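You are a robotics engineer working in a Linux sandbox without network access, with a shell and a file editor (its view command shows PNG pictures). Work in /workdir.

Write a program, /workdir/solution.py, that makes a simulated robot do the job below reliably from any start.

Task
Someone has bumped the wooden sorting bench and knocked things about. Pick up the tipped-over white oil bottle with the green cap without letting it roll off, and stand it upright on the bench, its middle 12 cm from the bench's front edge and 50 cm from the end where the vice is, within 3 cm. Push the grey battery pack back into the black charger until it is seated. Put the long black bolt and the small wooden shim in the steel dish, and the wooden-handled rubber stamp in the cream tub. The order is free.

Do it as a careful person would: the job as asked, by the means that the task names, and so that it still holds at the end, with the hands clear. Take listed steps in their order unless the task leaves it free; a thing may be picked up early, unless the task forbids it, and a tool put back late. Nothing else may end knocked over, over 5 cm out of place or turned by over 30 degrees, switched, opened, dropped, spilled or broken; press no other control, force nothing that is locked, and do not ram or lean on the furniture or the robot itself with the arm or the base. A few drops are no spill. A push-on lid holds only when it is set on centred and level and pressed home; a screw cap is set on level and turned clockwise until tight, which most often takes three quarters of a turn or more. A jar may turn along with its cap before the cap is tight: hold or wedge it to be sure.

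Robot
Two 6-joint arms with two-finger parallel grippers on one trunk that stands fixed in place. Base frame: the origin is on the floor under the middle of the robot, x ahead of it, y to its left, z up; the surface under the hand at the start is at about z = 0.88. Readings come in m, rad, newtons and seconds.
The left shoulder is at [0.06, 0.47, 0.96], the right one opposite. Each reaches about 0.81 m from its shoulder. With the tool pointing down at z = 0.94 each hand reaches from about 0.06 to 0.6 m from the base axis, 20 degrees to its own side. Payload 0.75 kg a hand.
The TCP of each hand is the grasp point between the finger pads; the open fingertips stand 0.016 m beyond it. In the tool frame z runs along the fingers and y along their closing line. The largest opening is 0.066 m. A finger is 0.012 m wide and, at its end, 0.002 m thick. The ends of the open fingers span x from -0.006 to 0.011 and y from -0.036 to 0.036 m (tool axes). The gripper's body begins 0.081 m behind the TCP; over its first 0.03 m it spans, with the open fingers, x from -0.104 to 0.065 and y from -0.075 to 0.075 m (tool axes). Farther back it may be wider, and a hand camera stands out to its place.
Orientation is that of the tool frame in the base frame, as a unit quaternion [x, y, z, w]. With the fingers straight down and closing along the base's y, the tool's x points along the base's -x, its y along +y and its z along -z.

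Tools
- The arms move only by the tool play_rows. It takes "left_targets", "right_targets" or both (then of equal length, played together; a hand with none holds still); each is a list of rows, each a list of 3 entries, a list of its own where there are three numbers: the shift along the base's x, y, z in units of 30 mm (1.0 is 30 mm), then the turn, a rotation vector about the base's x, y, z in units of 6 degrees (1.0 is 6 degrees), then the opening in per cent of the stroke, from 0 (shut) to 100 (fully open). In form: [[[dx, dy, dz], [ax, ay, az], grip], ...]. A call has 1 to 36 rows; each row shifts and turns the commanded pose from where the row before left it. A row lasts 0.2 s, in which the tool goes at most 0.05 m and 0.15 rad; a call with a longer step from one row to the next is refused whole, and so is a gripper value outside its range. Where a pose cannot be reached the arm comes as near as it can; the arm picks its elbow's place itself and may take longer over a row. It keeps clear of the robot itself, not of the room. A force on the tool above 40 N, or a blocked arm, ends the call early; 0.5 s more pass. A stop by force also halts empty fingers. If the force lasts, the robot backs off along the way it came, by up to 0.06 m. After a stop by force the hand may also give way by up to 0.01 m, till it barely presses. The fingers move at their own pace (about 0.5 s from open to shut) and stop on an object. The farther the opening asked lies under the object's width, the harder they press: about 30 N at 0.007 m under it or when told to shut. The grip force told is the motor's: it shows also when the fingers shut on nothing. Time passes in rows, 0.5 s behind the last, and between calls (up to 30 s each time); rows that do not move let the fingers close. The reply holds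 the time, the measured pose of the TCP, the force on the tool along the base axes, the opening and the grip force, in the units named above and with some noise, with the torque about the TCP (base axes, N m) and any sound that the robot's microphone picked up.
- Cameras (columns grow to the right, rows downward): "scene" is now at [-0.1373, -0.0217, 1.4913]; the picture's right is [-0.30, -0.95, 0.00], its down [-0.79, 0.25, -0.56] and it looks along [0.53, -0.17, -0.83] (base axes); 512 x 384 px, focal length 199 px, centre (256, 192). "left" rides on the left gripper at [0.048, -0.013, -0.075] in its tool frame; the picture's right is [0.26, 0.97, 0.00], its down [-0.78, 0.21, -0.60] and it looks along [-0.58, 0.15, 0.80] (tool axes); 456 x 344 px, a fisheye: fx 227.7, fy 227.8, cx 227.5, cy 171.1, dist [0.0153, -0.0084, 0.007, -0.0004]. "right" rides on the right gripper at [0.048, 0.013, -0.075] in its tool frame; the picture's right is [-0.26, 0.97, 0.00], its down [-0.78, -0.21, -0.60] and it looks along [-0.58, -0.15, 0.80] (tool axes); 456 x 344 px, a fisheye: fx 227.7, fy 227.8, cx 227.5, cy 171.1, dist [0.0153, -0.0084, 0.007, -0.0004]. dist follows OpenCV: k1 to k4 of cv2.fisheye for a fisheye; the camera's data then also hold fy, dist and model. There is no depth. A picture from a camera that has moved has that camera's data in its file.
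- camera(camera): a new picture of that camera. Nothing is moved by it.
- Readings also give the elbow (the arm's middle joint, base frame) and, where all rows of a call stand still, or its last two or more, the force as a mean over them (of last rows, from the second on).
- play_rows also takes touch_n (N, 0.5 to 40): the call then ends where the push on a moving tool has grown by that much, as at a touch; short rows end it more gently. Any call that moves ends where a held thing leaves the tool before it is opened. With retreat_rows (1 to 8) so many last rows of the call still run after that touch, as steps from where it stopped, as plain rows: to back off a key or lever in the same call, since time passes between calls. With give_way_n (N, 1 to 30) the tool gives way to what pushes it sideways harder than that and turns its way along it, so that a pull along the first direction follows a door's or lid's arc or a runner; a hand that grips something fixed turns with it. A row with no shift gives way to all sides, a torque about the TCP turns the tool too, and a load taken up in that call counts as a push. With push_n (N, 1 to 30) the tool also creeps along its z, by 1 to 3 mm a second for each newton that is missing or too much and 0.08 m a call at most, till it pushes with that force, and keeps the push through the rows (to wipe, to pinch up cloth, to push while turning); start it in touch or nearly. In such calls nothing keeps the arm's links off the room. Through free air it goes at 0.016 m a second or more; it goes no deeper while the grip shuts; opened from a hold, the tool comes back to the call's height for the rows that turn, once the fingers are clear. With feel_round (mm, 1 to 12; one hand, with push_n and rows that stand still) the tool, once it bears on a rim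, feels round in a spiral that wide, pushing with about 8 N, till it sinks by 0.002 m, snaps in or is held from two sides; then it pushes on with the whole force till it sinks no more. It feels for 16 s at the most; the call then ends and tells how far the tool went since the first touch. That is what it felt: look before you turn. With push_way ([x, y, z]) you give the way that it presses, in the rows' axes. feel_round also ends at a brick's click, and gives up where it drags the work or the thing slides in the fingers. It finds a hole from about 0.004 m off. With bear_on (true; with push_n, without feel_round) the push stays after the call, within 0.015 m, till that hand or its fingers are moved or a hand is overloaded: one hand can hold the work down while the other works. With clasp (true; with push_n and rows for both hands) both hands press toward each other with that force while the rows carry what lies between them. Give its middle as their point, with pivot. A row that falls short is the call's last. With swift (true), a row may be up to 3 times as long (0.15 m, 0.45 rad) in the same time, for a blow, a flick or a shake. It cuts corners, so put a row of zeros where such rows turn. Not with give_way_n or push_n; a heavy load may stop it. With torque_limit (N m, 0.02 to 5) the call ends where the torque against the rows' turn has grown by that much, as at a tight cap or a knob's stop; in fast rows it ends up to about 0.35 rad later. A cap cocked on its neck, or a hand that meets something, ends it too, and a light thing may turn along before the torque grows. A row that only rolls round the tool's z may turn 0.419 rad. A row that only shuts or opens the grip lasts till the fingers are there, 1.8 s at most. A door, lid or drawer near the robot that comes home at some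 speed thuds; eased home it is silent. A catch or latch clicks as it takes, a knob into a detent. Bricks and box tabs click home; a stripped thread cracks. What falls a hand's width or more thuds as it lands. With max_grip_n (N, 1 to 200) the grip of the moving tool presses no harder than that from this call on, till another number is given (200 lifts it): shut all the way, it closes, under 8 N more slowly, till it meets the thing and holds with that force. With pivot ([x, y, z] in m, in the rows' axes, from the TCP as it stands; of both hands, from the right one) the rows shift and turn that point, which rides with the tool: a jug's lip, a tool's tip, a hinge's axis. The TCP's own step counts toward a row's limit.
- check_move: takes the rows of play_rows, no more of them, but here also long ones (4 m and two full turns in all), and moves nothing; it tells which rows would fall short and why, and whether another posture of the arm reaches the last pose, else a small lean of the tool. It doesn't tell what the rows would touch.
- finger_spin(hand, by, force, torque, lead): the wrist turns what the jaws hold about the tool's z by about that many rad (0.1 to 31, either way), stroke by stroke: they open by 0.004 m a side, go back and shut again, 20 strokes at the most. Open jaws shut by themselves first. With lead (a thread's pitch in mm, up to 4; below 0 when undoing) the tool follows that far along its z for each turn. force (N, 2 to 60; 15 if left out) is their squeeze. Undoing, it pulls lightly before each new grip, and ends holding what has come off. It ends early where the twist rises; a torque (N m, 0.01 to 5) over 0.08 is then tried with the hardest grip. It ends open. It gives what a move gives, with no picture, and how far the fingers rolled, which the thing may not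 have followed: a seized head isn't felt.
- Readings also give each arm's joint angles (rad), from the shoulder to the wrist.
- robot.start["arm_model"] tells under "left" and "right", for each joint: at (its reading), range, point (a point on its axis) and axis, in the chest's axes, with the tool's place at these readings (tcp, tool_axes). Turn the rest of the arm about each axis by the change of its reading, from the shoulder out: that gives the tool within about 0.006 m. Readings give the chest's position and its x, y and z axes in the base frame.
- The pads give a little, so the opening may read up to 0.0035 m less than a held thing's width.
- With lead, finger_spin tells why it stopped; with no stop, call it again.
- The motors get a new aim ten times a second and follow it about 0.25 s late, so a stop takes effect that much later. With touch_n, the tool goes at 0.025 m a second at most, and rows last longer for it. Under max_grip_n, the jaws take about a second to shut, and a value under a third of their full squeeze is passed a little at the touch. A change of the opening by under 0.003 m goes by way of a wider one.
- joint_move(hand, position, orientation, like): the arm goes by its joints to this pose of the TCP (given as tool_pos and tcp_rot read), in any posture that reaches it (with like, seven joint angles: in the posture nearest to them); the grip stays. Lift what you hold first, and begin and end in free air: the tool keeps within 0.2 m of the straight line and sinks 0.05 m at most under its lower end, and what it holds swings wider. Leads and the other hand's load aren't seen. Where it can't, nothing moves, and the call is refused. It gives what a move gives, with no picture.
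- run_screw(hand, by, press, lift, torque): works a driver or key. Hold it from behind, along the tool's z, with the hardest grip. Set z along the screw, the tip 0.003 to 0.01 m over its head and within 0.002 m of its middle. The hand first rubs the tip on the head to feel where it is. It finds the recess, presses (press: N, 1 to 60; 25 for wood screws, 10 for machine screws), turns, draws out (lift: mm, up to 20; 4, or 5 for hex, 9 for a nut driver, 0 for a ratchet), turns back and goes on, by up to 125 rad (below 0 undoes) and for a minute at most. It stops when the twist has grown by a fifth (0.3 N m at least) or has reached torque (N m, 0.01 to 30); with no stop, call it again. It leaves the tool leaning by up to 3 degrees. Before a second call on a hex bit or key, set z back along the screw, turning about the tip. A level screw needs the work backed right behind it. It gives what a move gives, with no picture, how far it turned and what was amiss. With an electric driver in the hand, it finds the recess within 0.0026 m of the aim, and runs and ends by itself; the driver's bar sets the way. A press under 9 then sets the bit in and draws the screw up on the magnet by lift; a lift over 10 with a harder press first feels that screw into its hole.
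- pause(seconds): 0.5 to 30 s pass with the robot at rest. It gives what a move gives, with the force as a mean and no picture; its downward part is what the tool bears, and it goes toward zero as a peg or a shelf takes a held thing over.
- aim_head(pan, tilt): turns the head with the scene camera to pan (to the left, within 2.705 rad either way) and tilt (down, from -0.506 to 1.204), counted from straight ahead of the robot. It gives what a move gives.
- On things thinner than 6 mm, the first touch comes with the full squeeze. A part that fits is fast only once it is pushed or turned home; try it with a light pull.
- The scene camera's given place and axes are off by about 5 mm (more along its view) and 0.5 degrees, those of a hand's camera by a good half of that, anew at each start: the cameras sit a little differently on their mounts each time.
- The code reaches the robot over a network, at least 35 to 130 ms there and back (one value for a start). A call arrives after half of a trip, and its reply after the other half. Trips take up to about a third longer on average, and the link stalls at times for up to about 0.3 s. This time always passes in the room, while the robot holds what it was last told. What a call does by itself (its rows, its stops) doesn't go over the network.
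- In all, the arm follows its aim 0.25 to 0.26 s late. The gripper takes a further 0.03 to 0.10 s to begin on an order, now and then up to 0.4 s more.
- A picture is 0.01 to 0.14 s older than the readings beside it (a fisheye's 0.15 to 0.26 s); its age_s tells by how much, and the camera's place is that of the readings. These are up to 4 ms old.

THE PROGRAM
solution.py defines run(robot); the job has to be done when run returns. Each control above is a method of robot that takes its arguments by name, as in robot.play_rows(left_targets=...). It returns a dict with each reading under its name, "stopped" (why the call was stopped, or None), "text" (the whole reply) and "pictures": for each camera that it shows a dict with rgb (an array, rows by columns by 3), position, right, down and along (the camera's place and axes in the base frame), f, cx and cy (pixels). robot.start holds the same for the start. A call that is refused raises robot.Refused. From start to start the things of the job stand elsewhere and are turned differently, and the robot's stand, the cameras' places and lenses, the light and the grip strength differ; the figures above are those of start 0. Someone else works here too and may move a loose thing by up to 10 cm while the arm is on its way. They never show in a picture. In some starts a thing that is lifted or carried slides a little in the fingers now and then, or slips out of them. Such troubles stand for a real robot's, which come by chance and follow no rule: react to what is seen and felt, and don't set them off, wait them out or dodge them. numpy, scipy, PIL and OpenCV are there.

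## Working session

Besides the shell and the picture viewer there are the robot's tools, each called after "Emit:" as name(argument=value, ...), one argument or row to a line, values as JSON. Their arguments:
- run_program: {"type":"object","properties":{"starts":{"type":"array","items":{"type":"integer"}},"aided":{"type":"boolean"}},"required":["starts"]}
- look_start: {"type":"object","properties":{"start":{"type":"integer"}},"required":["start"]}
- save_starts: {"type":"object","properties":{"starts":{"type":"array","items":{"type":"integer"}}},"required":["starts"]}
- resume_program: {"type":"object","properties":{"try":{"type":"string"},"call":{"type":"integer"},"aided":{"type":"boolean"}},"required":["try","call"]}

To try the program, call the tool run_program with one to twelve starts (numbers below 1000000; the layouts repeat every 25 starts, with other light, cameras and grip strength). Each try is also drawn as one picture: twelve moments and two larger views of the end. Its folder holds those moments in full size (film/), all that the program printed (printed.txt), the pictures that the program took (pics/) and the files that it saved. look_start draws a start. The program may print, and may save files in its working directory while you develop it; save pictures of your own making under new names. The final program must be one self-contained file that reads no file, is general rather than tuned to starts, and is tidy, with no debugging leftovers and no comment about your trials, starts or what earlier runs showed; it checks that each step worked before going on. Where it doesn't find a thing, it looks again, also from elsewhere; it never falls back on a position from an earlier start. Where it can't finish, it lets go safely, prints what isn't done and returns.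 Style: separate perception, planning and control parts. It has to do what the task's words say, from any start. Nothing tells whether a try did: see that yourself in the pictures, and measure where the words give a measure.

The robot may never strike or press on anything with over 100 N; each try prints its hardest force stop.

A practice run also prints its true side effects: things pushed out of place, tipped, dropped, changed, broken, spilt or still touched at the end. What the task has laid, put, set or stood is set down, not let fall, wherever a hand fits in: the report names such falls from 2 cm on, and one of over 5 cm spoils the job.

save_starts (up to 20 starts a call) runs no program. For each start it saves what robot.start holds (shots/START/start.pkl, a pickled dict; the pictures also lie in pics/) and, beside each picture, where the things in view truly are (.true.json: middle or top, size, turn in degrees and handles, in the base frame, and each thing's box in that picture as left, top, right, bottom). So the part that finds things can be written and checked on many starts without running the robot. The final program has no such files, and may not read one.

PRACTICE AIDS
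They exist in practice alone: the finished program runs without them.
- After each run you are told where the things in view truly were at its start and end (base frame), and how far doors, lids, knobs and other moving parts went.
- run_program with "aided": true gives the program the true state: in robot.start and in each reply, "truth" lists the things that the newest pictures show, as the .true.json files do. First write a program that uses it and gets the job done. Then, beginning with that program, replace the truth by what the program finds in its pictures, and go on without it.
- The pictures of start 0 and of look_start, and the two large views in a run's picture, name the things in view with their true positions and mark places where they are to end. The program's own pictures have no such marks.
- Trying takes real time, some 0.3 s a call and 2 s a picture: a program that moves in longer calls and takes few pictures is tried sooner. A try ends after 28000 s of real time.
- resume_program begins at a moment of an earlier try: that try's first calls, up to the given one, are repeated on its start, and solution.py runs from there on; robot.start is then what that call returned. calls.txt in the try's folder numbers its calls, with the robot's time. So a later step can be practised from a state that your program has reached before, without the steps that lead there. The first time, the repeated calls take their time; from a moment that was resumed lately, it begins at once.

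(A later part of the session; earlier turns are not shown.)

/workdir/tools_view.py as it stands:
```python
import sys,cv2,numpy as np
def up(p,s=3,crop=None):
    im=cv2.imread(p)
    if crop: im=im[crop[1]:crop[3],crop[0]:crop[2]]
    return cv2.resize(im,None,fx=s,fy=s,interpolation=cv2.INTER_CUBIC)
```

View /workdir/tmp/a.png

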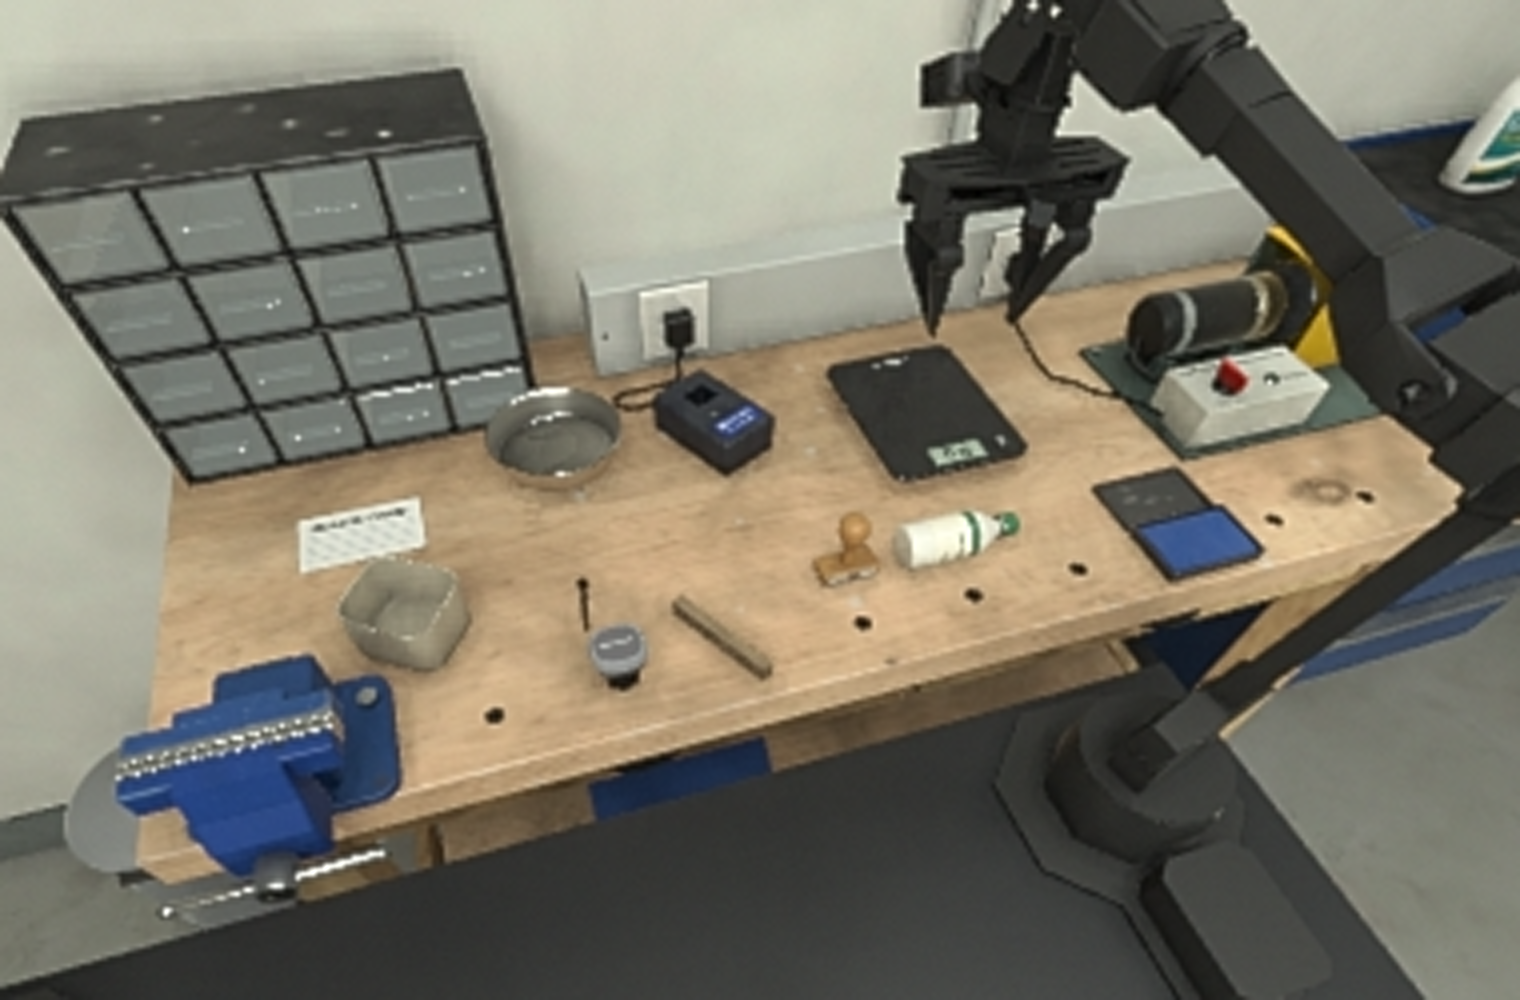

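View /workdir/tmp/b.png

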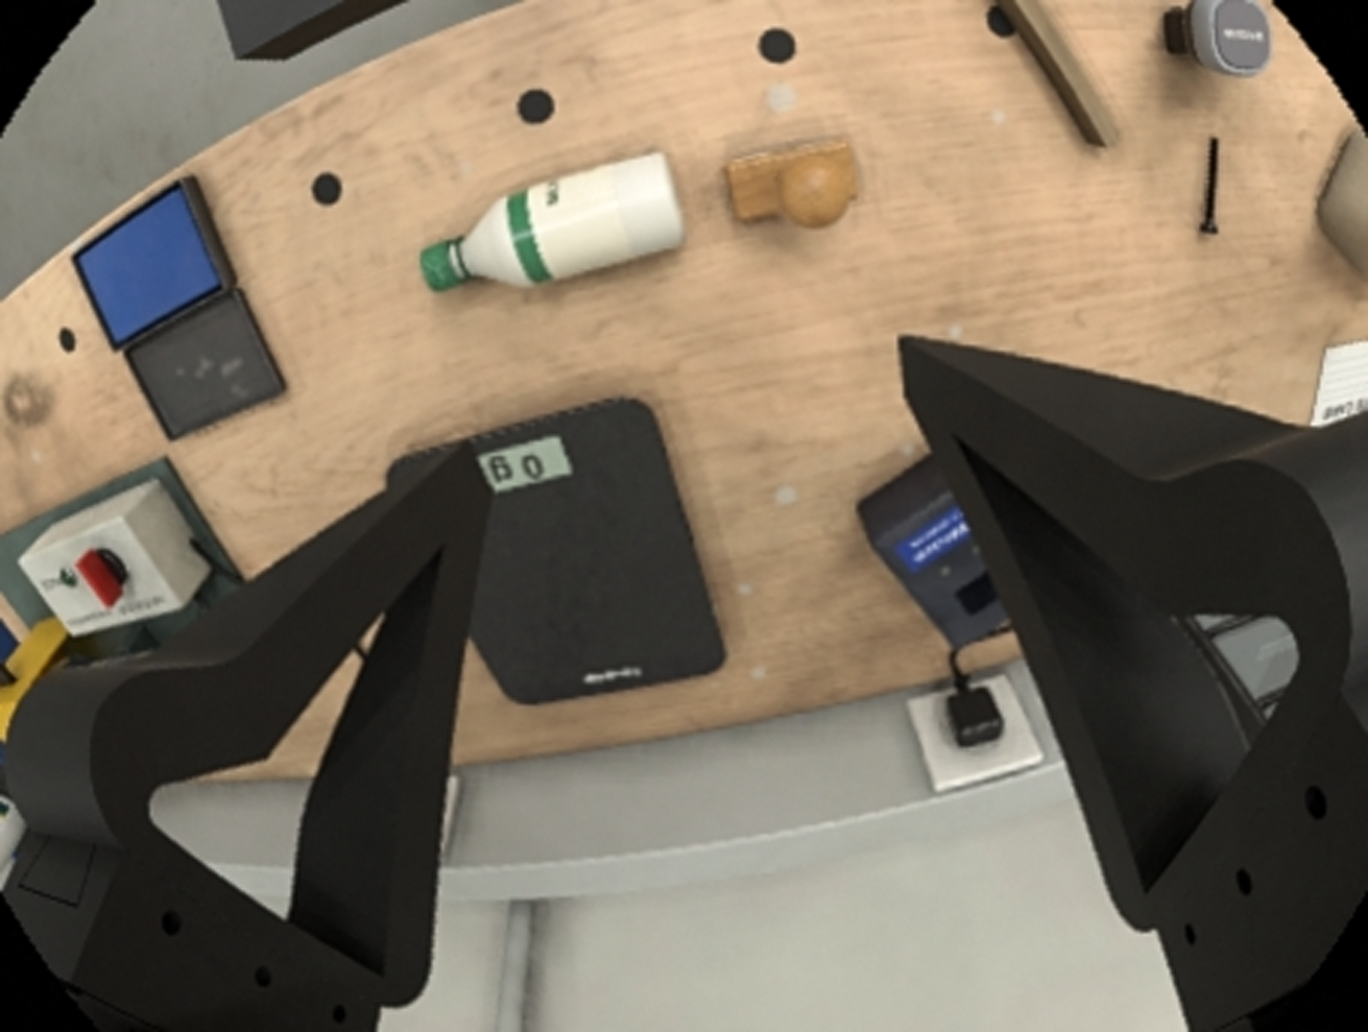

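```bash
cd /workdir; python3 - <<'E'
import json,glob,pickle
import numpy as np
rows={}
for s in range(40):
    th={}
    for c in ['scene','right','left']:
        for t in json.load(open(f'shots/{s}/pics/000_{c}.true.json'))['things']:
            th[t['name']]=t
    rows[s]=th
for n in ['side bench top','battery charger','empty plastic tub','steel parts dish','wooden shim','roller bolt','rubber stamp','silicone oil bottle','spare battery pack']:
    print(n)
    for s in range(25):
        t=rows[s].get(n) or rows.get(s+25,{}).get(n)
        b=np.array(rows[s]['side bench top']['top'])
        if t is None: print('  ',s,None);continue
        c=np.array(t.get('centre',t.get('top')))
        print('  ',s,c,np.round(c-b,3),t['yaw'],t.get('tilt'))
for s in range(40):
    st=pickle.load(open(f'shots/{s}/start.pkl','rb'))
    p=st['pictures']
    print(s,st['left_tool_pos'],st['right_tool_pos'],st['head pan, tilt'],p['scene']['position'],p['scene']['f'],p['right']['f'],p['right']['cx'],p['right']['cy'],p['right']['dist'])
E
python3 -c "
from tools_view import *
for k in range(3):
  ims=[up(f'shots/{s}/pics/000_scene.png',1.5,(40,20,480,280)) for s in range(k*9,k*9+9)]
  for i,im in enumerate(ims): cv2.putText(im,str(k*9+i),(5,25),0,1,(0,0,255),2)
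  cv2.imwrite(f'tmp/m{k}.png',np.vstack([np.hstack(ims[i*3:i*3+3]) for i in range(3)]))
"
```

```text
side bench top
   0 [ 0.538 -0.52   0.88 ] [0. 0. 0.] -90.0 None
   1 [ 0.588 -0.47   0.88 ] [0. 0. 0.] -90.0 None
   2 [ 0.588 -0.47   0.88 ] [0. 0. 0.] -90.0 None
   3 [ 0.638 -0.32   0.88 ] [0. 0. 0.] -90.0 None
   4 [ 0.538 -0.52   0.88 ] [0. 0. 0.] -90.0 None
   5 [ 0.638 -0.42   0.88 ] [0. 0. 0.] -90.0 None
   6 [ 0.638 -0.42   0.88 ] [0. 0. 0.] -90.0 None
   7 [ 0.538 -0.52   0.88 ] [0. 0. 0.] -90.0 None
   8 [ 0.588 -0.47   0.88 ] [0. 0. 0.] -90.0 None
   9 [ 0.638 -0.32   0.88 ] [0. 0. 0.] -90.0 None
   10 [ 0.588 -0.47   0.88 ] [0. 0. 0.] -90.0 None
   11 [ 0.538 -0.52   0.88 ] [0. 0. 0.] -90.0 None
   12 [ 0.588 -0.47   0.88 ] [0. 0. 0.] -90.0 None
   13 [ 0.588 -0.47   0.88 ] [0. 0. 0.] -90.0 None
   14 [ 0.538 -0.52   0.88 ] [0. 0. 0.] -90.0 None
   15 [ 0.638 -0.42   0.88 ] [0. 0. 0.] -90.0 None
   16 [ 0.538 -0.52   0.88 ] [0. 0. 0.] -90.0 None
   17 [ 0.588 -0.47   0.88 ] [0. 0. 0.] -90.0 None
   18 [ 0.588 -0.47   0.88 ] [0. 0. 0.] -90.0 None
   19 [ 0.638 -0.32   0.88 ] [0. 0. 0.] -90.0 None
   20 [ 0.638 -0.52   0.88 ] [0. 0. 0.] -90.0 None
   21 [ 0.588 -0.47   0.88 ] [0. 0. 0.] -90.0 None
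   22 [ 0.588 -0.47   0.88 ] [0. 0. 0.] -90.0 None
   23 [ 0.538 -0.52   0.88 ] [0. 0. 0.] -90.0 None
   24 [ 0.538 -0.52   0.88 ] [0. 0. 0.] -90.0 None
battery charger
   0 [ 0.589 -0.253  0.904] [0.051 0.267 0.024] -64.0 0
   1 [ 0.567 -0.262  0.904] [-0.021  0.208  0.024] -72.0 0
   2 [ 0.53  -0.196  0.904] [-0.058  0.274  0.024] -69.0 0
   3 [ 0.657 -0.108  0.904] [0.019 0.212 0.024] -50.0 0
   4 [ 0.67  -0.393  0.92 ] [0.132 0.127 0.04 ] 67.0 90
   5 [ 0.63  -0.225  0.904] [-0.008  0.195  0.024] 6.0 0
   6 [ 0.694 -0.198  0.904] [0.056 0.222 0.024] -166.0 0
   7 [ 0.578 -0.254  0.904] [0.04  0.266 0.024] -171.0 0
   8 [ 0.681 -0.219  0.904] [0.093 0.251 0.024] 180.0 0
   9 [ 0.617 -0.087  0.904] [-0.021  0.233  0.024] -87.0 0
   10 [ 0.688 -0.333  0.92 ] [0.1   0.137 0.04 ] 63.0 90
   11 [ 0.628 -0.218  0.911] [0.09  0.302 0.031] 138.0 6
   12 [ 0.646 -0.237  0.904] [0.058 0.233 0.024] 59.0 0
   13 [ 0.575 -0.217  0.911] [-0.013  0.253  0.031] -129.0 6
   14 [ 0.6   -0.238  0.904] [0.062 0.282 0.024] 1.0 0
   15 [ 0.702 -0.166  0.912] [0.064 0.254 0.032] 172.0 8
   16 [ 0.595 -0.327  0.904] [0.057 0.193 0.024] -121.0 0
   17 [ 0.583 -0.266  0.904] [-0.005  0.204  0.024] -128.0 0
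   18 [ 0.659 -0.276  0.904] [0.071 0.194 0.024] -62.0 0
   19 [ 0.564 -0.104  0.904] [-0.074  0.216  0.024] -47.0 0
   20 [ 0.715 -0.301  0.904] [0.077 0.219 0.024] -83.0 0
   21 [ 0.634 -0.228  0.904] [0.046 0.242 0.024] -123.0 0
   22 [ 0.547 -0.197  0.904] [-0.041  0.273  0.024] -86.0 0
   23 [ 0.611 -0.32   0.904] [0.073 0.2   0.024] 42.0 0
   24 [ 0.515 -0.234  0.904] [-0.023  0.286  0.024] -80.0 0
empty plastic tub
   0 [0.397 0.108 0.91 ] [-0.141  0.628  0.03 ] 145.0 0
   1 [0.498 0.122 0.91 ] [-0.09   0.592  0.03 ] -116.0 0
   2 [0.489 0.131 0.91 ] [-0.099  0.601  0.03 ] 144.0 0
   3 [0.479 0.268 0.91 ] [-0.159  0.588  0.03 ] -177.0 0
   4 [0.321 0.048 0.91 ] [-0.217  0.568  0.03 ] 152.0 0
   5 [0.478 0.171 0.91 ] [-0.16   0.591  0.03 ] -64.0 0
   6 [0.47  0.179 0.91 ] [-0.168  0.599  0.03 ] 122.0 0
   7 [0.423 0.103 0.91 ] [-0.115  0.623  0.03 ] 36.0 0
   8 [0.386 0.097 0.91 ] [-0.202  0.567  0.03 ] 15.0 0
   9 [0.51  0.274 0.91 ] [-0.128  0.594  0.03 ] -155.0 0
   10 [0.501 0.111 0.91 ] [-0.087  0.581  0.03 ] 87.0 0
   11 [0.401 0.064 0.91 ] [-0.137  0.584  0.03 ] -78.0 0
   12 [0.493 0.127 0.91 ] [-0.095  0.597  0.03 ] -102.0 0
   13 [0.459 0.157 0.91 ] [-0.129  0.627  0.03 ] 38.0 0
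   14 [0.407 0.093 0.91 ] [-0.131  0.613  0.03 ] 102.0 0
   15 [0.491 0.172 0.91 ] [-0.147  0.592  0.03 ] -131.0 0
   16 [0.319 0.047 0.91 ] [-0.219  0.567  0.03 ] 154.0 0
   17 [0.396 0.125 0.91 ] [-0.192  0.595  0.03 ] -21.0 0
   18 [0.464 0.122 0.91 ] [-0.124  0.592  0.03 ] 96.0 0
   19 [0.477 0.24  0.91 ] [-0.161  0.56   0.03 ] 10.0 0
   20 [0.491 0.071 0.91 ] [-0.147  0.591  0.03 ] -76.0 0
   21 [0.343 0.086 0.91 ] [-0.245  0.556  0.03 ] -9.0 0
   22 [0.433 0.128 0.91 ] [-0.155  0.598  0.03 ] -148.0 0
   23 [0.454 0.063 0.91 ] [-0.084  0.583  0.03 ] -91.0 0
   24 [0.385 0.088 0.91 ] [-0.153  0.608  0.03 ] -30.0 0
steel parts dish
   0 [ 0.605 -0.074  0.901] [0.067 0.446 0.021] 6.0 0
   1 [ 0.63  -0.065  0.901] [0.042 0.405 0.021] -27.0 0
   2 [ 0.579 -0.03   0.901] [-0.009  0.44   0.021] -93.0 0
   3 [0.705 0.159 0.901] [0.067 0.479 0.021] -60.0 0
   4 [ 0.535 -0.092  0.901] [-0.003  0.428  0.021] -20.0 0
   5 [ 0.638 -0.006  0.901] [0.    0.414 0.021] -122.0 0
   6 [ 0.645 -0.015  0.901] [0.007 0.405 0.021] -159.0 0
   7 [ 0.514 -0.08   0.901] [-0.024  0.44   0.021] 92.0 0
   8 [ 0.54  -0.03   0.901] [-0.048  0.44   0.021] -90.0 0
   9 [0.681 0.095 0.901] [0.043 0.415 0.021] -130.0 0
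   10 [ 0.655 -0.061  0.901] [0.067 0.409 0.021] -48.0 0
   11 [ 0.601 -0.044  0.901] [0.063 0.476 0.021] 175.0 0
   12 [ 0.624 -0.054  0.901] [0.036 0.416 0.021] -67.0 0
   13 [ 0.592 -0.037  0.901] [0.004 0.433 0.021] -165.0 0
   14 [ 0.524 -0.07   0.901] [-0.014  0.45   0.021] -90.0 0
   15 [ 0.608 -0.005  0.901] [-0.03   0.415  0.021] 89.0 0
   16 [ 0.604 -0.052  0.901] [0.066 0.468 0.021] -54.0 0
   17 [ 0.629 -0.066  0.901] [0.041 0.404 0.021] 72.0 0
   18 [ 0.635 -0.046  0.901] [0.047 0.424 0.021] 118.0 0
   19 [0.67  0.114 0.901] [0.032 0.434 0.021] -92.0 0
   20 [ 0.676 -0.102  0.901] [0.038 0.418 0.021] -45.0 0
   21 [0.577 0.016 0.901] [-0.011  0.486  0.021] -154.0 0
   22 [ 0.576 -0.061  0.901] [-0.012  0.409  0.021] -2.0 0
   23 [ 0.582 -0.116  0.901] [0.044 0.404 0.021] -70.0 0
   24 [ 0.604 -0.075  0.901] [0.066 0.445 0.021] 9.0 0
wooden shim
   0 [ 0.3  -0.17  0.89] [-0.238  0.35   0.01 ] 29.0 0
   1 [ 0.467 -0.12   0.89 ] [-0.121  0.35   0.01 ] -49.0 0
   2 [ 0.295 -0.232  0.89 ] [-0.293  0.238  0.01 ] 89.0 0
   3 [ 0.48 -0.02  0.89] [-0.158  0.3    0.01 ] 173.0 0
   4 [ 0.316 -0.174  0.89 ] [-0.222  0.346  0.01 ] -115.0 0
   5 [ 0.37  -0.179  0.89 ] [-0.268  0.241  0.01 ] -65.0 0
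   6 [ 0.448 -0.115  0.89 ] [-0.19   0.305  0.01 ] 12.0 0
   7 [ 0.276 -0.156  0.89 ] [-0.262  0.364  0.01 ] -33.0 0
   8 [ 0.35  -0.183  0.89 ] [-0.238  0.287  0.01 ] -168.0 0
   9 [ 0.386 -0.038  0.89 ] [-0.252  0.282  0.01 ] 166.0 0
   10 [ 0.352 -0.108  0.89 ] [-0.236  0.362  0.01 ] -28.0 0
   11 [ 0.323 -0.242  0.89 ] [-0.215  0.278  0.01 ] -8.0 0
   12 [ 0.343 -0.147  0.89 ] [-0.245  0.323  0.01 ] -46.0 0
   13 [ 0.332 -0.167  0.89 ] [-0.256  0.303  0.01 ] -28.0 0
   14 [ 0.291 -0.289  0.89 ] [-0.247  0.231  0.01 ] 66.0 0
   15 [ 0.397 -0.092  0.89 ] [-0.241  0.328  0.01 ] -157.0 0
   16 [ 0.329 -0.178  0.89 ] [-0.209  0.342  0.01 ] -153.0 0
   17 [ 0.314 -0.256  0.89 ] [-0.274  0.214  0.01 ] -116.0 0
   18 [ 0.406 -0.102  0.89 ] [-0.182  0.368  0.01 ] 108.0 0
   19 [0.458 0.038 0.89 ] [-0.18   0.358  0.01 ] 52.0 0
   20 [ 0.487 -0.215  0.89 ] [-0.151  0.305  0.01 ] 153.0 0
   21 [ 0.297 -0.216  0.89 ] [-0.291  0.254  0.01 ] 80.0 0
   22 [ 0.388 -0.159  0.89 ] [-0.2    0.311  0.01 ] -4.0 0
   23 [ 0.36  -0.216  0.89 ] [-0.178  0.304  0.01 ] -30.0 0
   24 [ 0.29  -0.184  0.89 ] [-0.248  0.336  0.01 ] 123.0 0
roller bolt
   0 [ 0.382 -0.055  0.884] [-0.156  0.465  0.004] -90.0 86
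   1 [ 0.432 -0.005  0.884] [-0.156  0.465  0.004] -90.0 86
   2 [ 0.432 -0.005  0.884] [-0.156  0.465  0.004] -90.0 86
   3 [0.482 0.145 0.884] [-0.156  0.465  0.004] -90.0 86
   4 [ 0.382 -0.055  0.884] [-0.156  0.465  0.004] -90.0 86
   5 [0.482 0.045 0.884] [-0.156  0.465  0.004] -90.0 86
   6 [0.482 0.045 0.884] [-0.156  0.465  0.004] -90.0 86
   7 [ 0.382 -0.055  0.884] [-0.156  0.465  0.004] -90.0 86
   8 [ 0.432 -0.005  0.884] [-0.156  0.465  0.004] -90.0 86
   9 [0.482 0.145 0.884] [-0.156  0.465  0.004] -90.0 86
   10 [ 0.432 -0.005  0.884] [-0.156  0.465  0.004] -90.0 86
   11 [ 0.382 -0.055  0.884] [-0.156  0.465  0.004] -90.0 86
   12 [ 0.432 -0.005  0.884] [-0.156  0.465  0.004] -90.0 86
   13 [ 0.432 -0.005  0.884] [-0.156  0.465  0.004] -90.0 86
   14 [ 0.382 -0.055  0.884] [-0.156  0.465  0.004] -90.0 86
   15 [0.482 0.045 0.884] [-0.156  0.465  0.004] -90.0 86
   16 [ 0.382 -0.055  0.884] [-0.156  0.465  0.004] -90.0 86
   17 [ 0.432 -0.005  0.884] [-0.156  0.465  0.004] -90.0 86
   18 [ 0.432 -0.005  0.884] [-0.156  0.465  0.004] -90.0 86
   19 [0.482 0.145 0.884] [-0.156  0.465  0.004] -90.0 86
   20 [ 0.482 -0.055  0.884] [-0.156  0.465  0.004] -90.0 86
   21 [ 0.432 -0.005  0.884] [-0.156  0.465  0.004] -90.0 86
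   22 [ 0.432 -0.005  0.884] [-0.156  0.465  0.004] -90.0 86
   23 [ 0.382 -0.055  0.884] [-0.156  0.465  0.004] -90.0 86
   24 [ 0.382 -0.055  0.884] [-0.156  0.465  0.004] -90.0 86
rubber stamp
   0 [ 0.35  -0.32   0.919] [-0.188  0.2    0.039] -90.0 0
   1 [ 0.4   -0.269  0.919] [-0.188  0.201  0.039] -90.0 0
   2 [ 0.4   -0.27   0.919] [-0.188  0.2    0.039] -90.0 0
   3 [ 0.45  -0.119  0.919] [-0.188  0.201  0.039] -90.0 0
   4 [ 0.35  -0.319  0.919] [-0.188  0.201  0.039] -90.0 0
   5 [ 0.45  -0.22   0.919] [-0.188  0.2    0.039] -90.0 0
   6 [ 0.45  -0.22   0.919] [-0.188  0.2    0.039] -90.0 0
   7 [ 0.35  -0.32   0.919] [-0.188  0.2    0.039] -90.0 0
   8 [ 0.4   -0.269  0.919] [-0.188  0.201  0.039] -90.0 0
   9 [ 0.45  -0.12   0.919] [-0.188  0.2    0.039] -90.0 0
   10 [ 0.4   -0.27   0.919] [-0.188  0.2    0.039] -90.0 0
   11 [ 0.35  -0.319  0.919] [-0.188  0.201  0.039] -90.0 0
   12 [ 0.4   -0.269  0.919] [-0.188  0.201  0.039] -90.0 0
   13 [ 0.4   -0.27   0.919] [-0.188  0.2    0.039] -90.0 0
   14 [ 0.35  -0.319  0.919] [-0.188  0.201  0.039] -90.0 0
   15 [ 0.45  -0.22   0.919] [-0.188  0.2    0.039] -90.0 0
   16 [ 0.35  -0.32   0.919] [-0.188  0.2    0.039] -90.0 0
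   17 [ 0.4   -0.27   0.919] [-0.188  0.2    0.039] -90.0 0
   18 [ 0.4   -0.27   0.919] [-0.188  0.2    0.039] -90.0 0
   19 [ 0.45  -0.12   0.919] [-0.188  0.2    0.039] -90.0 0
   20 [ 0.45  -0.319  0.919] [-0.188  0.201  0.039] -90.0 0
   21 [ 0.4   -0.27   0.919] [-0.188  0.2    0.039] -90.0 0
   22 [ 0.4   -0.269  0.919] [-0.188  0.201  0.039] -90.0 0
   23 [ 0.35  -0.32   0.919] [-0.188  0.2    0.039] -90.0 0
   24 [ 0.35  -0.32   0.919] [-0.188  0.2    0.039] -90.0 0
silicone oil bottle
   0 [ 0.344 -0.437  0.902] [-0.194  0.083  0.022] 2.0 91
   1 [ 0.394 -0.387  0.902] [-0.194  0.083  0.022] 2.0 91
   2 [ 0.394 -0.387  0.902] [-0.194  0.083  0.022] 2.0 91
   3 [ 0.444 -0.237  0.902] [-0.194  0.083  0.022] 2.0 91
   4 [ 0.344 -0.437  0.902] [-0.194  0.083  0.022] 2.0 91
   5 [ 0.444 -0.337  0.902] [-0.194  0.083  0.022] 2.0 91
   6 [ 0.444 -0.337  0.902] [-0.194  0.083  0.022] 2.0 91
   7 [ 0.344 -0.437  0.902] [-0.194  0.083  0.022] 2.0 91
   8 [ 0.394 -0.387  0.902] [-0.194  0.083  0.022] 2.0 91
   9 [ 0.444 -0.237  0.902] [-0.194  0.083  0.022] 2.0 91
   10 [ 0.394 -0.387  0.902] [-0.194  0.083  0.022] 2.0 91
   11 [ 0.344 -0.437  0.902] [-0.194  0.083  0.022] 2.0 91
   12 [ 0.394 -0.387  0.902] [-0.194  0.083  0.022] 2.0 91
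   13 [ 0.394 -0.387  0.902] [-0.194  0.083  0.022] 2.0 91
   14 [ 0.344 -0.437  0.902] [-0.194  0.083  0.022] 2.0 91
   15 [ 0.444 -0.337  0.902] [-0.194  0.083  0.022] 2.0 91
   16 [ 0.344 -0.437  0.902] [-0.194  0.083  0.022] 2.0 91
   17 [ 0.394 -0.387  0.902] [-0.194  0.083  0.022] 2.0 91
   18 [ 0.394 -0.387  0.902] [-0.194  0.083  0.022] 2.0 91
   19 [ 0.444 -0.237  0.902] [-0.194  0.083  0.022] 2.0 91
   20 [ 0.444 -0.437  0.902] [-0.194  0.083  0.022] 2.0 91
   21 [ 0.394 -0.387  0.902] [-0.194  0.083  0.022] 2.0 91
   22 [ 0.394 -0.387  0.902] [-0.194  0.083  0.022] 2.0 91
   23 [ 0.344 -0.437  0.902] [-0.194  0.083  0.022] 2.0 91
   24 [ 0.344 -0.437  0.902] [-0.194  0.083  0.022] 2.0 91
spare battery pack
   0 [ 0.29  -0.07   0.907] [-0.248  0.45   0.027] -90.0 0
   1 [ 0.34  -0.02   0.907] [-0.248  0.45   0.027] -90.0 0
   2 [ 0.34  -0.02   0.907] [-0.248  0.45   0.027] -90.0 0
   3 [0.39  0.13  0.907] [-0.248  0.45   0.027] -90.0 0
   4 [ 0.29  -0.07   0.907] [-0.248  0.45   0.027] -90.0 0
   5 [0.39  0.03  0.907] [-0.248  0.45   0.027] -90.0 0
   6 [0.39  0.03  0.907] [-0.248  0.45   0.027] -90.0 0
   7 [ 0.29  -0.07   0.907] [-0.248  0.45   0.027] -90.0 0
   8 [ 0.34  -0.02   0.907] [-0.248  0.45   0.027] -90.0 0
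   9 [0.39  0.13  0.907] [-0.248  0.45   0.027] -90.0 0
   10 [ 0.34  -0.02   0.907] [-0.248  0.45   0.027] -90.0 0
   11 [ 0.29  -0.07   0.907] [-0.248  0.45   0.027] -90.0 0
   12 None
   13 [ 0.34  -0.02   0.907] [-0.248  0.45   0.027] -90.0 0
   14 [ 0.29  -0.07   0.907] [-0.248  0.45   0.027] -90.0 0
   15 [0.39  0.03  0.907] [-0.248  0.45   0.027] -90.0 0
   16 [ 0.29  -0.07   0.907] [-0.248  0.45   0.027] -90.0 0
   17 [ 0.34  -0.02   0.907] [-0.248  0.45   0.027] -90.0 0
   18 [ 0.34  -0.02   0.907] [-0.248  0.45   0.027] -90.0 0
   19 [0.39  0.13  0.907] [-0.248  0.45   0.027] -90.0 0
   20 [ 0.39  -0.07   0.907] [-0.248  0.45   0.027] -90.0 0
   21 [ 0.34  -0.02   0.907] [-0.248  0.45   0.027] -90.0 0
   22 [ 0.34  -0.02   0.907] [-0.248  0.45   0.027] -90.0 0
   23 [ 0.29  -0.07   0.907] [-0.248  0.45   0.027] -90.0 0
   24 [ 0.29  -0.07   0.907] [-0.248  0.45   0.027] -90.0 0
0 [0.3004, 0.4701, 1.158] [0.351, -0.381, 1.1533] [-0.302, 0.979] [-0.1373 -0.0217  1.4913] 198.6 227.7 227.5 171.1 [ 0.0153 -0.0084  0.007  -0.0004]
1 [0.3004, 0.4701, 1.1583] [0.299, -0.1906, 1.1534] [-0.365, 0.822] [-0.1304 -0.0292  1.5034] 230.3 227.7 227.5 171.1 [ 0.0153 -0.0084  0.007  -0.0004]
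2 [0.3001, 0.4699, 1.1579] [0.2923, -0.2002, 1.1529] [-0.237, 0.984] [-0.1364 -0.017   1.491 ] 223.3 227.7 227.5 171.1 [ 0.0153 -0.0084  0.007  -0.0004]
3 [0.3098, 0.1724, 1.1533] [0.2668, -0.6422, 1.1448] [0.093, 0.766] [-0.1226  0.0078  1.5081] 261.2 227.7 227.5 171.1 [ 0.0153 -0.0084  0.007  -0.0004]
4 [0.3003, 0.4705, 1.1581] [0.2795, -0.3114, 1.1539] [-0.279, 0.941] [-0.1347 -0.0207  1.4941] 256.8 227.7 227.5 171.1 [ 0.0153 -0.0084  0.007  -0.0004]
5 [0.2814, 0.0726, 1.1521] [0.2828, -0.2132, 1.1535] [0.082, 0.648] [-0.1176  0.0073  1.5186] 202.7 227.7 227.5 171.1 [ 0.0153 -0.0084  0.007  -0.0004]
6 [0.2793, 0.0805, 1.1519] [0.2935, -0.1983, 1.1534] [0.017, 0.654] [-1.1760e-01  1.5000e-03  1.5178e+00] 233.8 227.7 227.5 171.1 [ 0.0153 -0.0084  0.007  -0.0004]
7 [0.3001, 0.4703, 1.1582] [0.285, -0.3066, 1.1541] [-0.175, 0.986] [-0.1355 -0.0126  1.4908] 211.4 227.7 227.5 171.1 [ 0.0153 -0.0084  0.007  -0.0004]
8 [0.3004, 0.4699, 1.1583] [0.2883, -0.2061, 1.1527] [-0.264, 0.874] [-0.1306 -0.0205  1.4993] 196.1 227.7 227.5 171.1 [ 0.0153 -0.0084  0.007  -0.0004]
9 [0.2573, 0.1344, 1.1524] [0.2656, -0.6437, 1.1461] [-0.061, 0.649] [-0.1175 -0.0055  1.5184] 259.5 227.7 227.5 171.1 [ 0.0153 -0.0084  0.007  -0.0004]
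10 [0.3005, 0.4701, 1.1578] [0.3107, -0.2806, 1.1531] [-0.096, 0.654] [-0.118  -0.0086  1.5179] 199.8 227.7 227.5 171.1 [ 0.0153 -0.0084  0.007  -0.0004]
11 [0.3003, 0.4706, 1.1586] [0.3515, -0.3732, 1.1538] [-0.112, 0.908] [-0.1302 -0.0087  1.4967] 194.1 227.7 227.5 171.1 [ 0.0153 -0.0084  0.007  -0.0004]
12 [0.3004, 0.4702, 1.1582] [0.2044, -0.6961, 1.1446] [-0.244, 0.857] [-0.1292 -0.0194  1.5006] 220.7 227.7 227.5 171.1 [ 0.0153 -0.0084  0.007  -0.0004]
13 [0.3003, 0.4703, 1.158] [0.2777, -0.2206, 1.1534] [-0.108, 0.635] [-0.1174 -0.0097  1.5196] 216.5 227.7 227.5 171.1 [ 0.0153 -0.0084  0.007  -0.0004]
14 [0.3006, 0.4699, 1.1748] [0.2954, -0.2968, 1.1773] [-0.34, 0.763] [-0.127  -0.0283  1.5084] 236.5 227.7 227.5 171.1 [ 0.0153 -0.0084  0.007  -0.0004]
15 [0.2737, 0.0976, 1.1525] [0.2298, -0.679, 1.1457] [-0.281, 0.817] [-0.128  -0.0228  1.5039] 233.1 227.7 227.5 171.1 [ 0.0153 -0.0084  0.007  -0.0004]
16 [0.301, 0.4697, 1.1882] [0.2762, -0.315, 1.1895] [-0.096, 0.789] [-0.1238 -0.008   1.5062] 197.9 227.7 227.5 171.1 [ 0.0153 -0.0084  0.007  -0.0004]
17 [0.3003, 0.4701, 1.171] [0.2851, -0.2109, 1.1739] [-0.215, 0.941] [-0.1335 -0.016   1.4941] 218.1 227.7 227.5 171.1 [ 0.0153 -0.0084  0.007  -0.0004]
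18 [0.3007, 0.4697, 1.1707] [0.2887, -0.206, 1.1736] [-0.36, 0.794] [-0.1289 -0.0293  1.5058] 201.9 227.7 227.5 171.1 [ 0.0153 -0.0084  0.007  -0.0004]
19 [0.2656, 0.1174, 1.1519] [0.2803, -0.0761, 1.1516] [0.122, 0.625] [-0.1172  0.011   1.5207] 241.8 227.7 227.5 171.1 [ 0.0153 -0.0084  0.007  -0.0004]
20 [0.3002, 0.4701, 1.1581] [0.2734, -0.2254, 1.1537] [-0.351, 0.89] [-0.1335 -0.0269  1.498 ] 239.4 227.7 227.5 171.1 [ 0.0153 -0.0084  0.007  -0.0004]
21 [0.3006, 0.4702, 1.1578] [0.2772, -0.2203, 1.1533] [-0.22, 0.672] [-0.1193 -0.0195  1.5155] 227.6 227.7 227.5 171.1 [ 0.0153 -0.0084  0.007  -0.0004]
22 [0.3001, 0.4702, 1.158] [0.275, -0.2236, 1.1538] [-0.36, 0.677] [-0.1241 -0.0312  1.5159] 192.2 227.7 227.5 171.1 [ 0.0153 -0.0084  0.007  -0.0004]
23 [0.3008, 0.4697, 1.1583] [0.2954, -0.2964, 1.1537] [-0.091, 0.719] [-0.1205 -0.0078  1.5122] 203.0 227.7 227.5 171.1 [ 0.0153 -0.0084  0.007  -0.0004]
24 [0.3, 0.4699, 1.1581] [0.3507, -0.3984, 1.1533] [-0.419, 0.733] [-0.1282 -0.035   1.511 ] 204.0 227.7 227.5 171.1 [ 0.0153 -0.0084  0.007  -0.0004]
25 [0.3006, 0.4704, 1.1583] [0.2978, -0.2943, 1.1536] [-0.171, 0.721] [-0.1214 -0.0147  1.512 ] 230.7 227.7 227.5 171.1 [ 0.0153 -0.0084  0.007  -0.0004]
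26 [0.3004, 0.47, 1.1583] [0.2927, -0.2, 1.1539] [-0.29, 0.824] [-0.1285 -0.0234  1.5034] 202.6 227.7 227.5 171.1 [ 0.0153 -0.0084  0.007  -0.0004]
27 [0.2998, 0.4699, 1.158] [0.281, -0.2162, 1.153] [-0.171, 0.691] [-0.1202 -0.015   1.5147] 196.2 227.7 227.5 171.1 [ 0.0153 -0.0084  0.007  -0.0004]
28 [0.2583, 0.1319, 1.1534] [0.2665, -0.6425, 1.1443] [-0.105, 0.909] [-0.1303 -0.0079  1.4965] 215.0 227.7 227.5 171.1 [ 0.0153 -0.0084  0.007  -0.0004]
29 [0.3005, 0.4704, 1.1584] [0.2925, -0.2996, 1.1536] [-0.218, 0.836] [-0.1277 -0.0176  1.5024] 192.5 227.7 227.5 171.1 [ 0.0153 -0.0084  0.007  -0.0004]
30 [0.2806, 0.0752, 1.1517] [0.295, -0.1963, 1.1527] [-0.11, 0.613] [-0.1166 -0.01    1.5218] 229.2 227.7 227.5 171.1 [ 0.0153 -0.0084  0.007  -0.0004]
31 [0.3007, 0.4699, 1.1767] [0.2916, -0.2019, 1.1814] [-0.047, 0.841] [-0.1261 -0.0039  1.502 ] 190.9 227.7 227.5 171.1 [ 0.0153 -0.0084  0.007  -0.0004]
32 [0.3003, 0.4701, 1.1782] [0.2742, -0.2245, 1.1811] [-0.302, 0.913] [-0.1334 -0.0229  1.4963] 193.1 227.7 227.5 171.1 [ 0.0153 -0.0084  0.007  -0.0004]
33 [0.3002, 0.4698, 1.158] [0.2815, -0.2153, 1.1528] [-0.188, 0.852] [-0.128  -0.0151  1.5011] 228.8 227.7 227.5 171.1 [ 0.0153 -0.0084  0.007  -0.0004]
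34 [0.2728, 0.0994, 1.1517] [0.2656, -0.6439, 1.1458] [-0.021, 0.805] [-0.1241 -0.0017  1.5049] 250.2 227.7 227.5 171.1 [ 0.0153 -0.0084  0.007  -0.0004]
35 [0.3007, 0.4697, 1.1711] [0.2034, -0.6982, 1.1684] [-0.04, 0.824] [-0.1252 -0.0033  1.5035] 204.0 227.7 227.5 171.1 [ 0.0153 -0.0084  0.007  -0.0004]
36 [0.3002, 0.4706, 1.1583] [0.3085, -0.2831, 1.1539] [-0.161, 0.925] [-0.1318 -0.0122  1.4953] 198.0 227.7 227.5 171.1 [ 0.0153 -0.0084  0.007  -0.0004]
37 [0.3006, 0.47, 1.1579] [0.2044, -0.6966, 1.1445] [-0.283, 0.803] [-0.1273 -0.0232  1.505 ] 194.4 227.7 227.5 171.1 [ 0.0153 -0.0084  0.007  -0.0004]
38 [0.3002, 0.4703, 1.1581] [0.2874, -0.2076, 1.1527] [-0.112, 0.667] [-0.1186 -0.0099  1.5167] 228.2 227.7 227.5 171.1 [ 0.0153 -0.0084  0.007  -0.0004]
39 [0.3003, 0.4696, 1.1581] [0.3366, -0.3915, 1.1537] [-0.3, 0.738] [-0.1249 -0.0254  1.5104] 190.8 227.7 227.5 171.1 [ 0.0153 -0.0084  0.007  -0.0004]
```

View /workdir/tmp/m0.png

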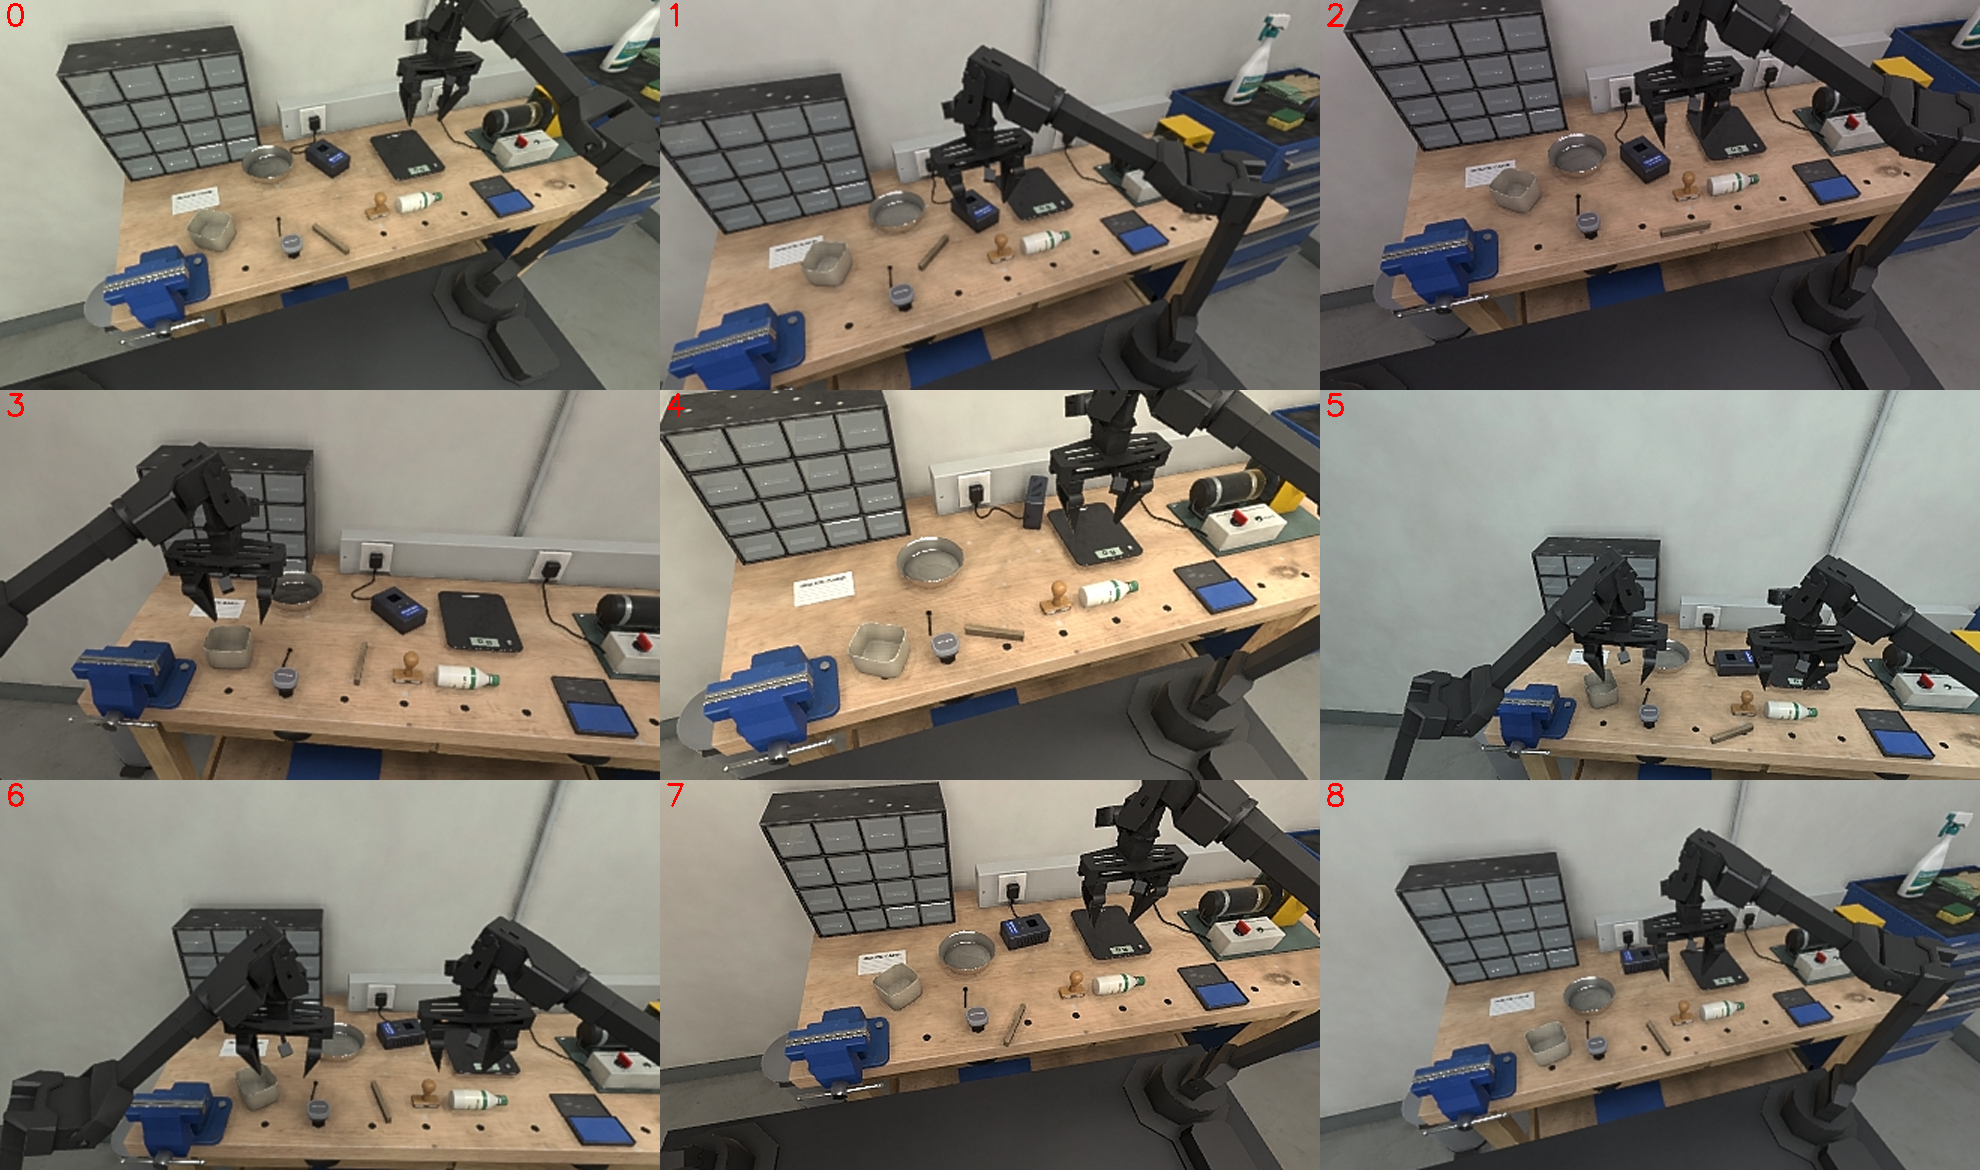

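View /workdir/tmp/m1.png

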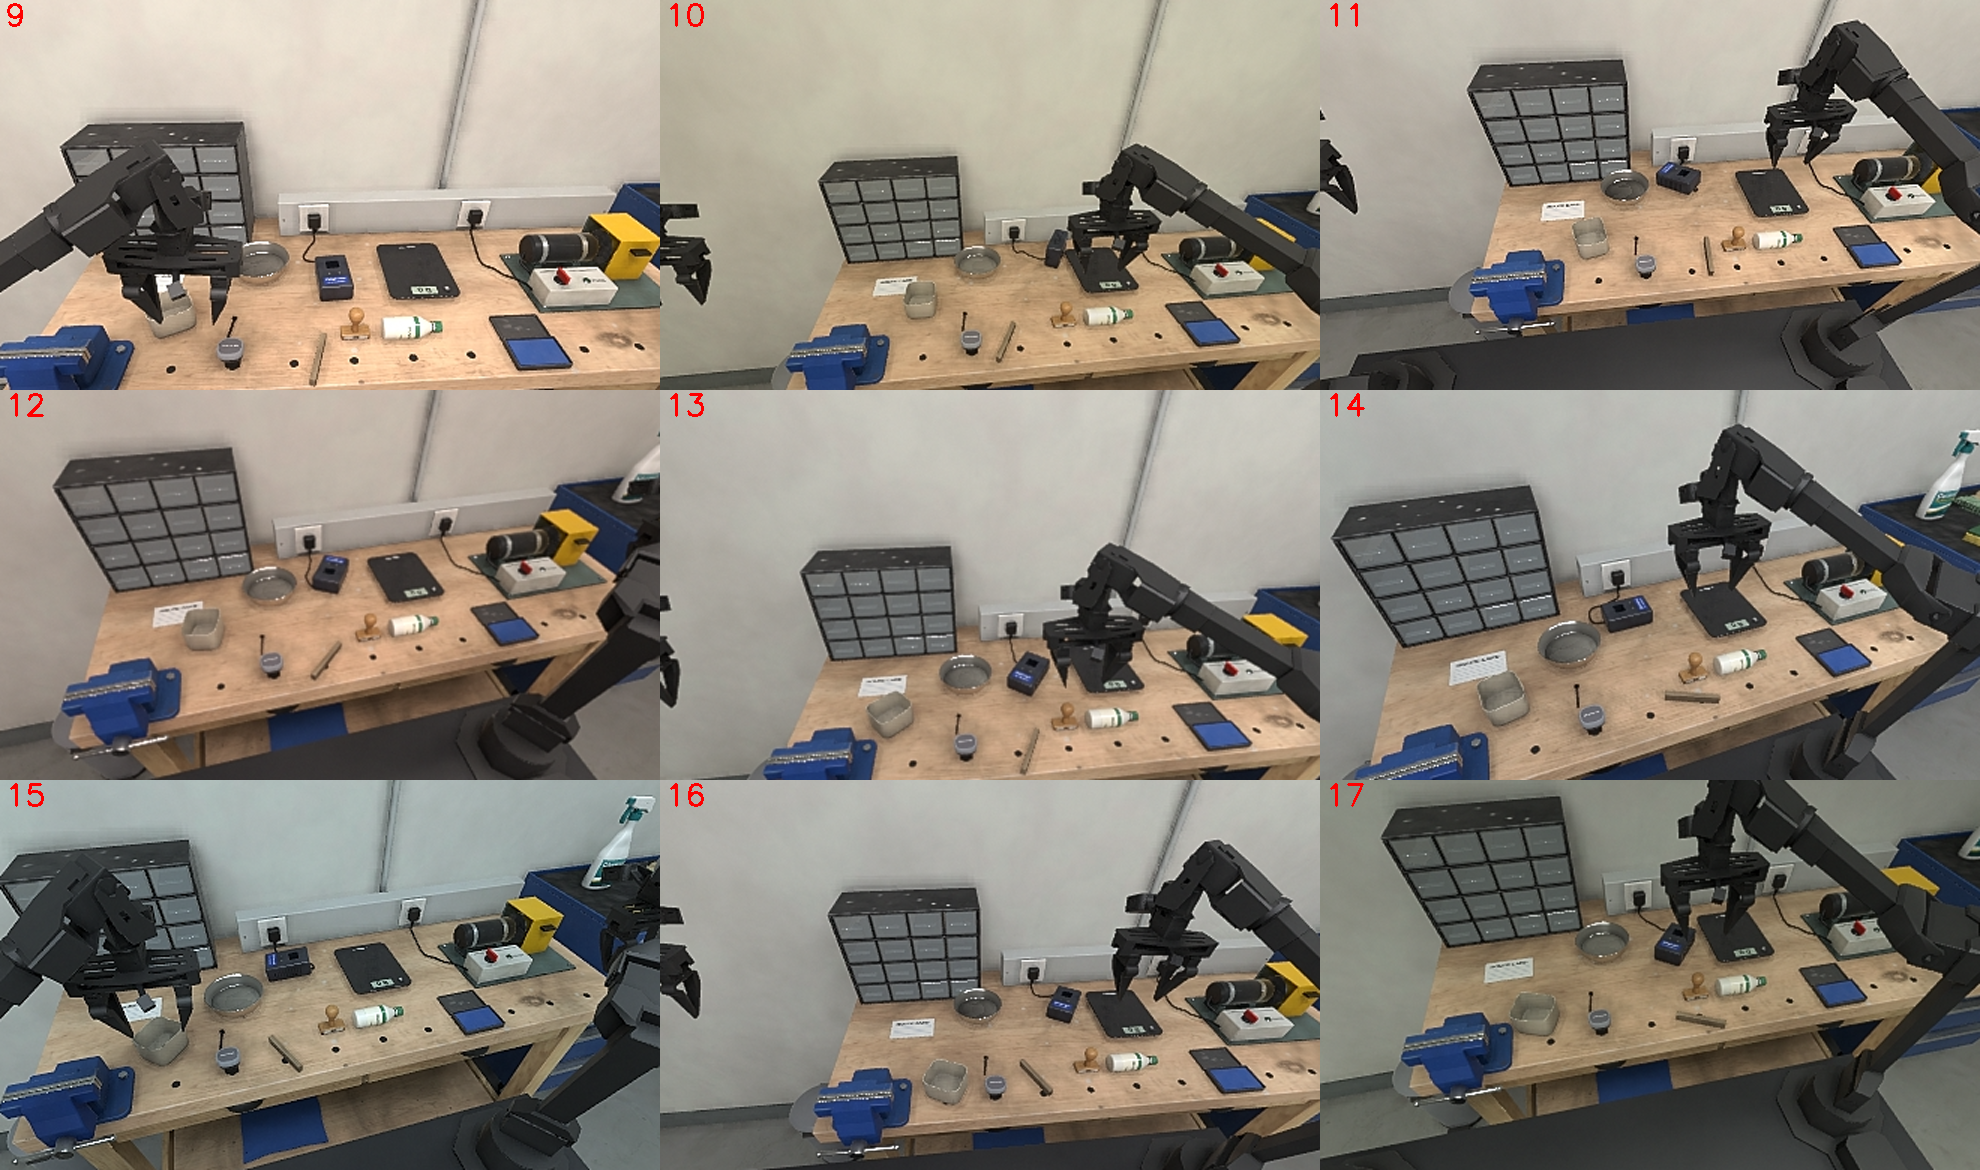

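```bash
cd /workdir; python3 - <<'E'
from tools_view import *
import json
ims=[]
for s in [0,4,29,10,35,11,13,15,9,22,24,19]:
  for c in ['right']:
    th=json.load(open(f'shots/{s}/pics/000_{c}.true.json'))['things']
    t=[t for t in th if t['name']=='battery charger']
    if not t or 'box' not in t[0]: ims.append(np.zeros((400,400,3),np.uint8)); continue
    b=t[0]['box']; cx=(b[0]+b[2])//2; cy=(b[1]+b[3])//2
    im=cv2.copyMakeBorder(cv2.imread(f'shots/{s}/pics/000_{c}.png'),50,50,50,50,0)
    im=cv2.resize(im[cy:cy+100,cx:cx+100],None,fx=4,fy=4,interpolation=cv2.INTER_CUBIC)
    cv2.putText(im,str(s),(5,25),0,1,(0,0,255),2); ims.append(im)
cv2.imwrite('tmp/a.png',np.vstack([np.hstack(ims[i*4:i*4+4]) for i in range(3)]))
E
```

```text
(no output)
```

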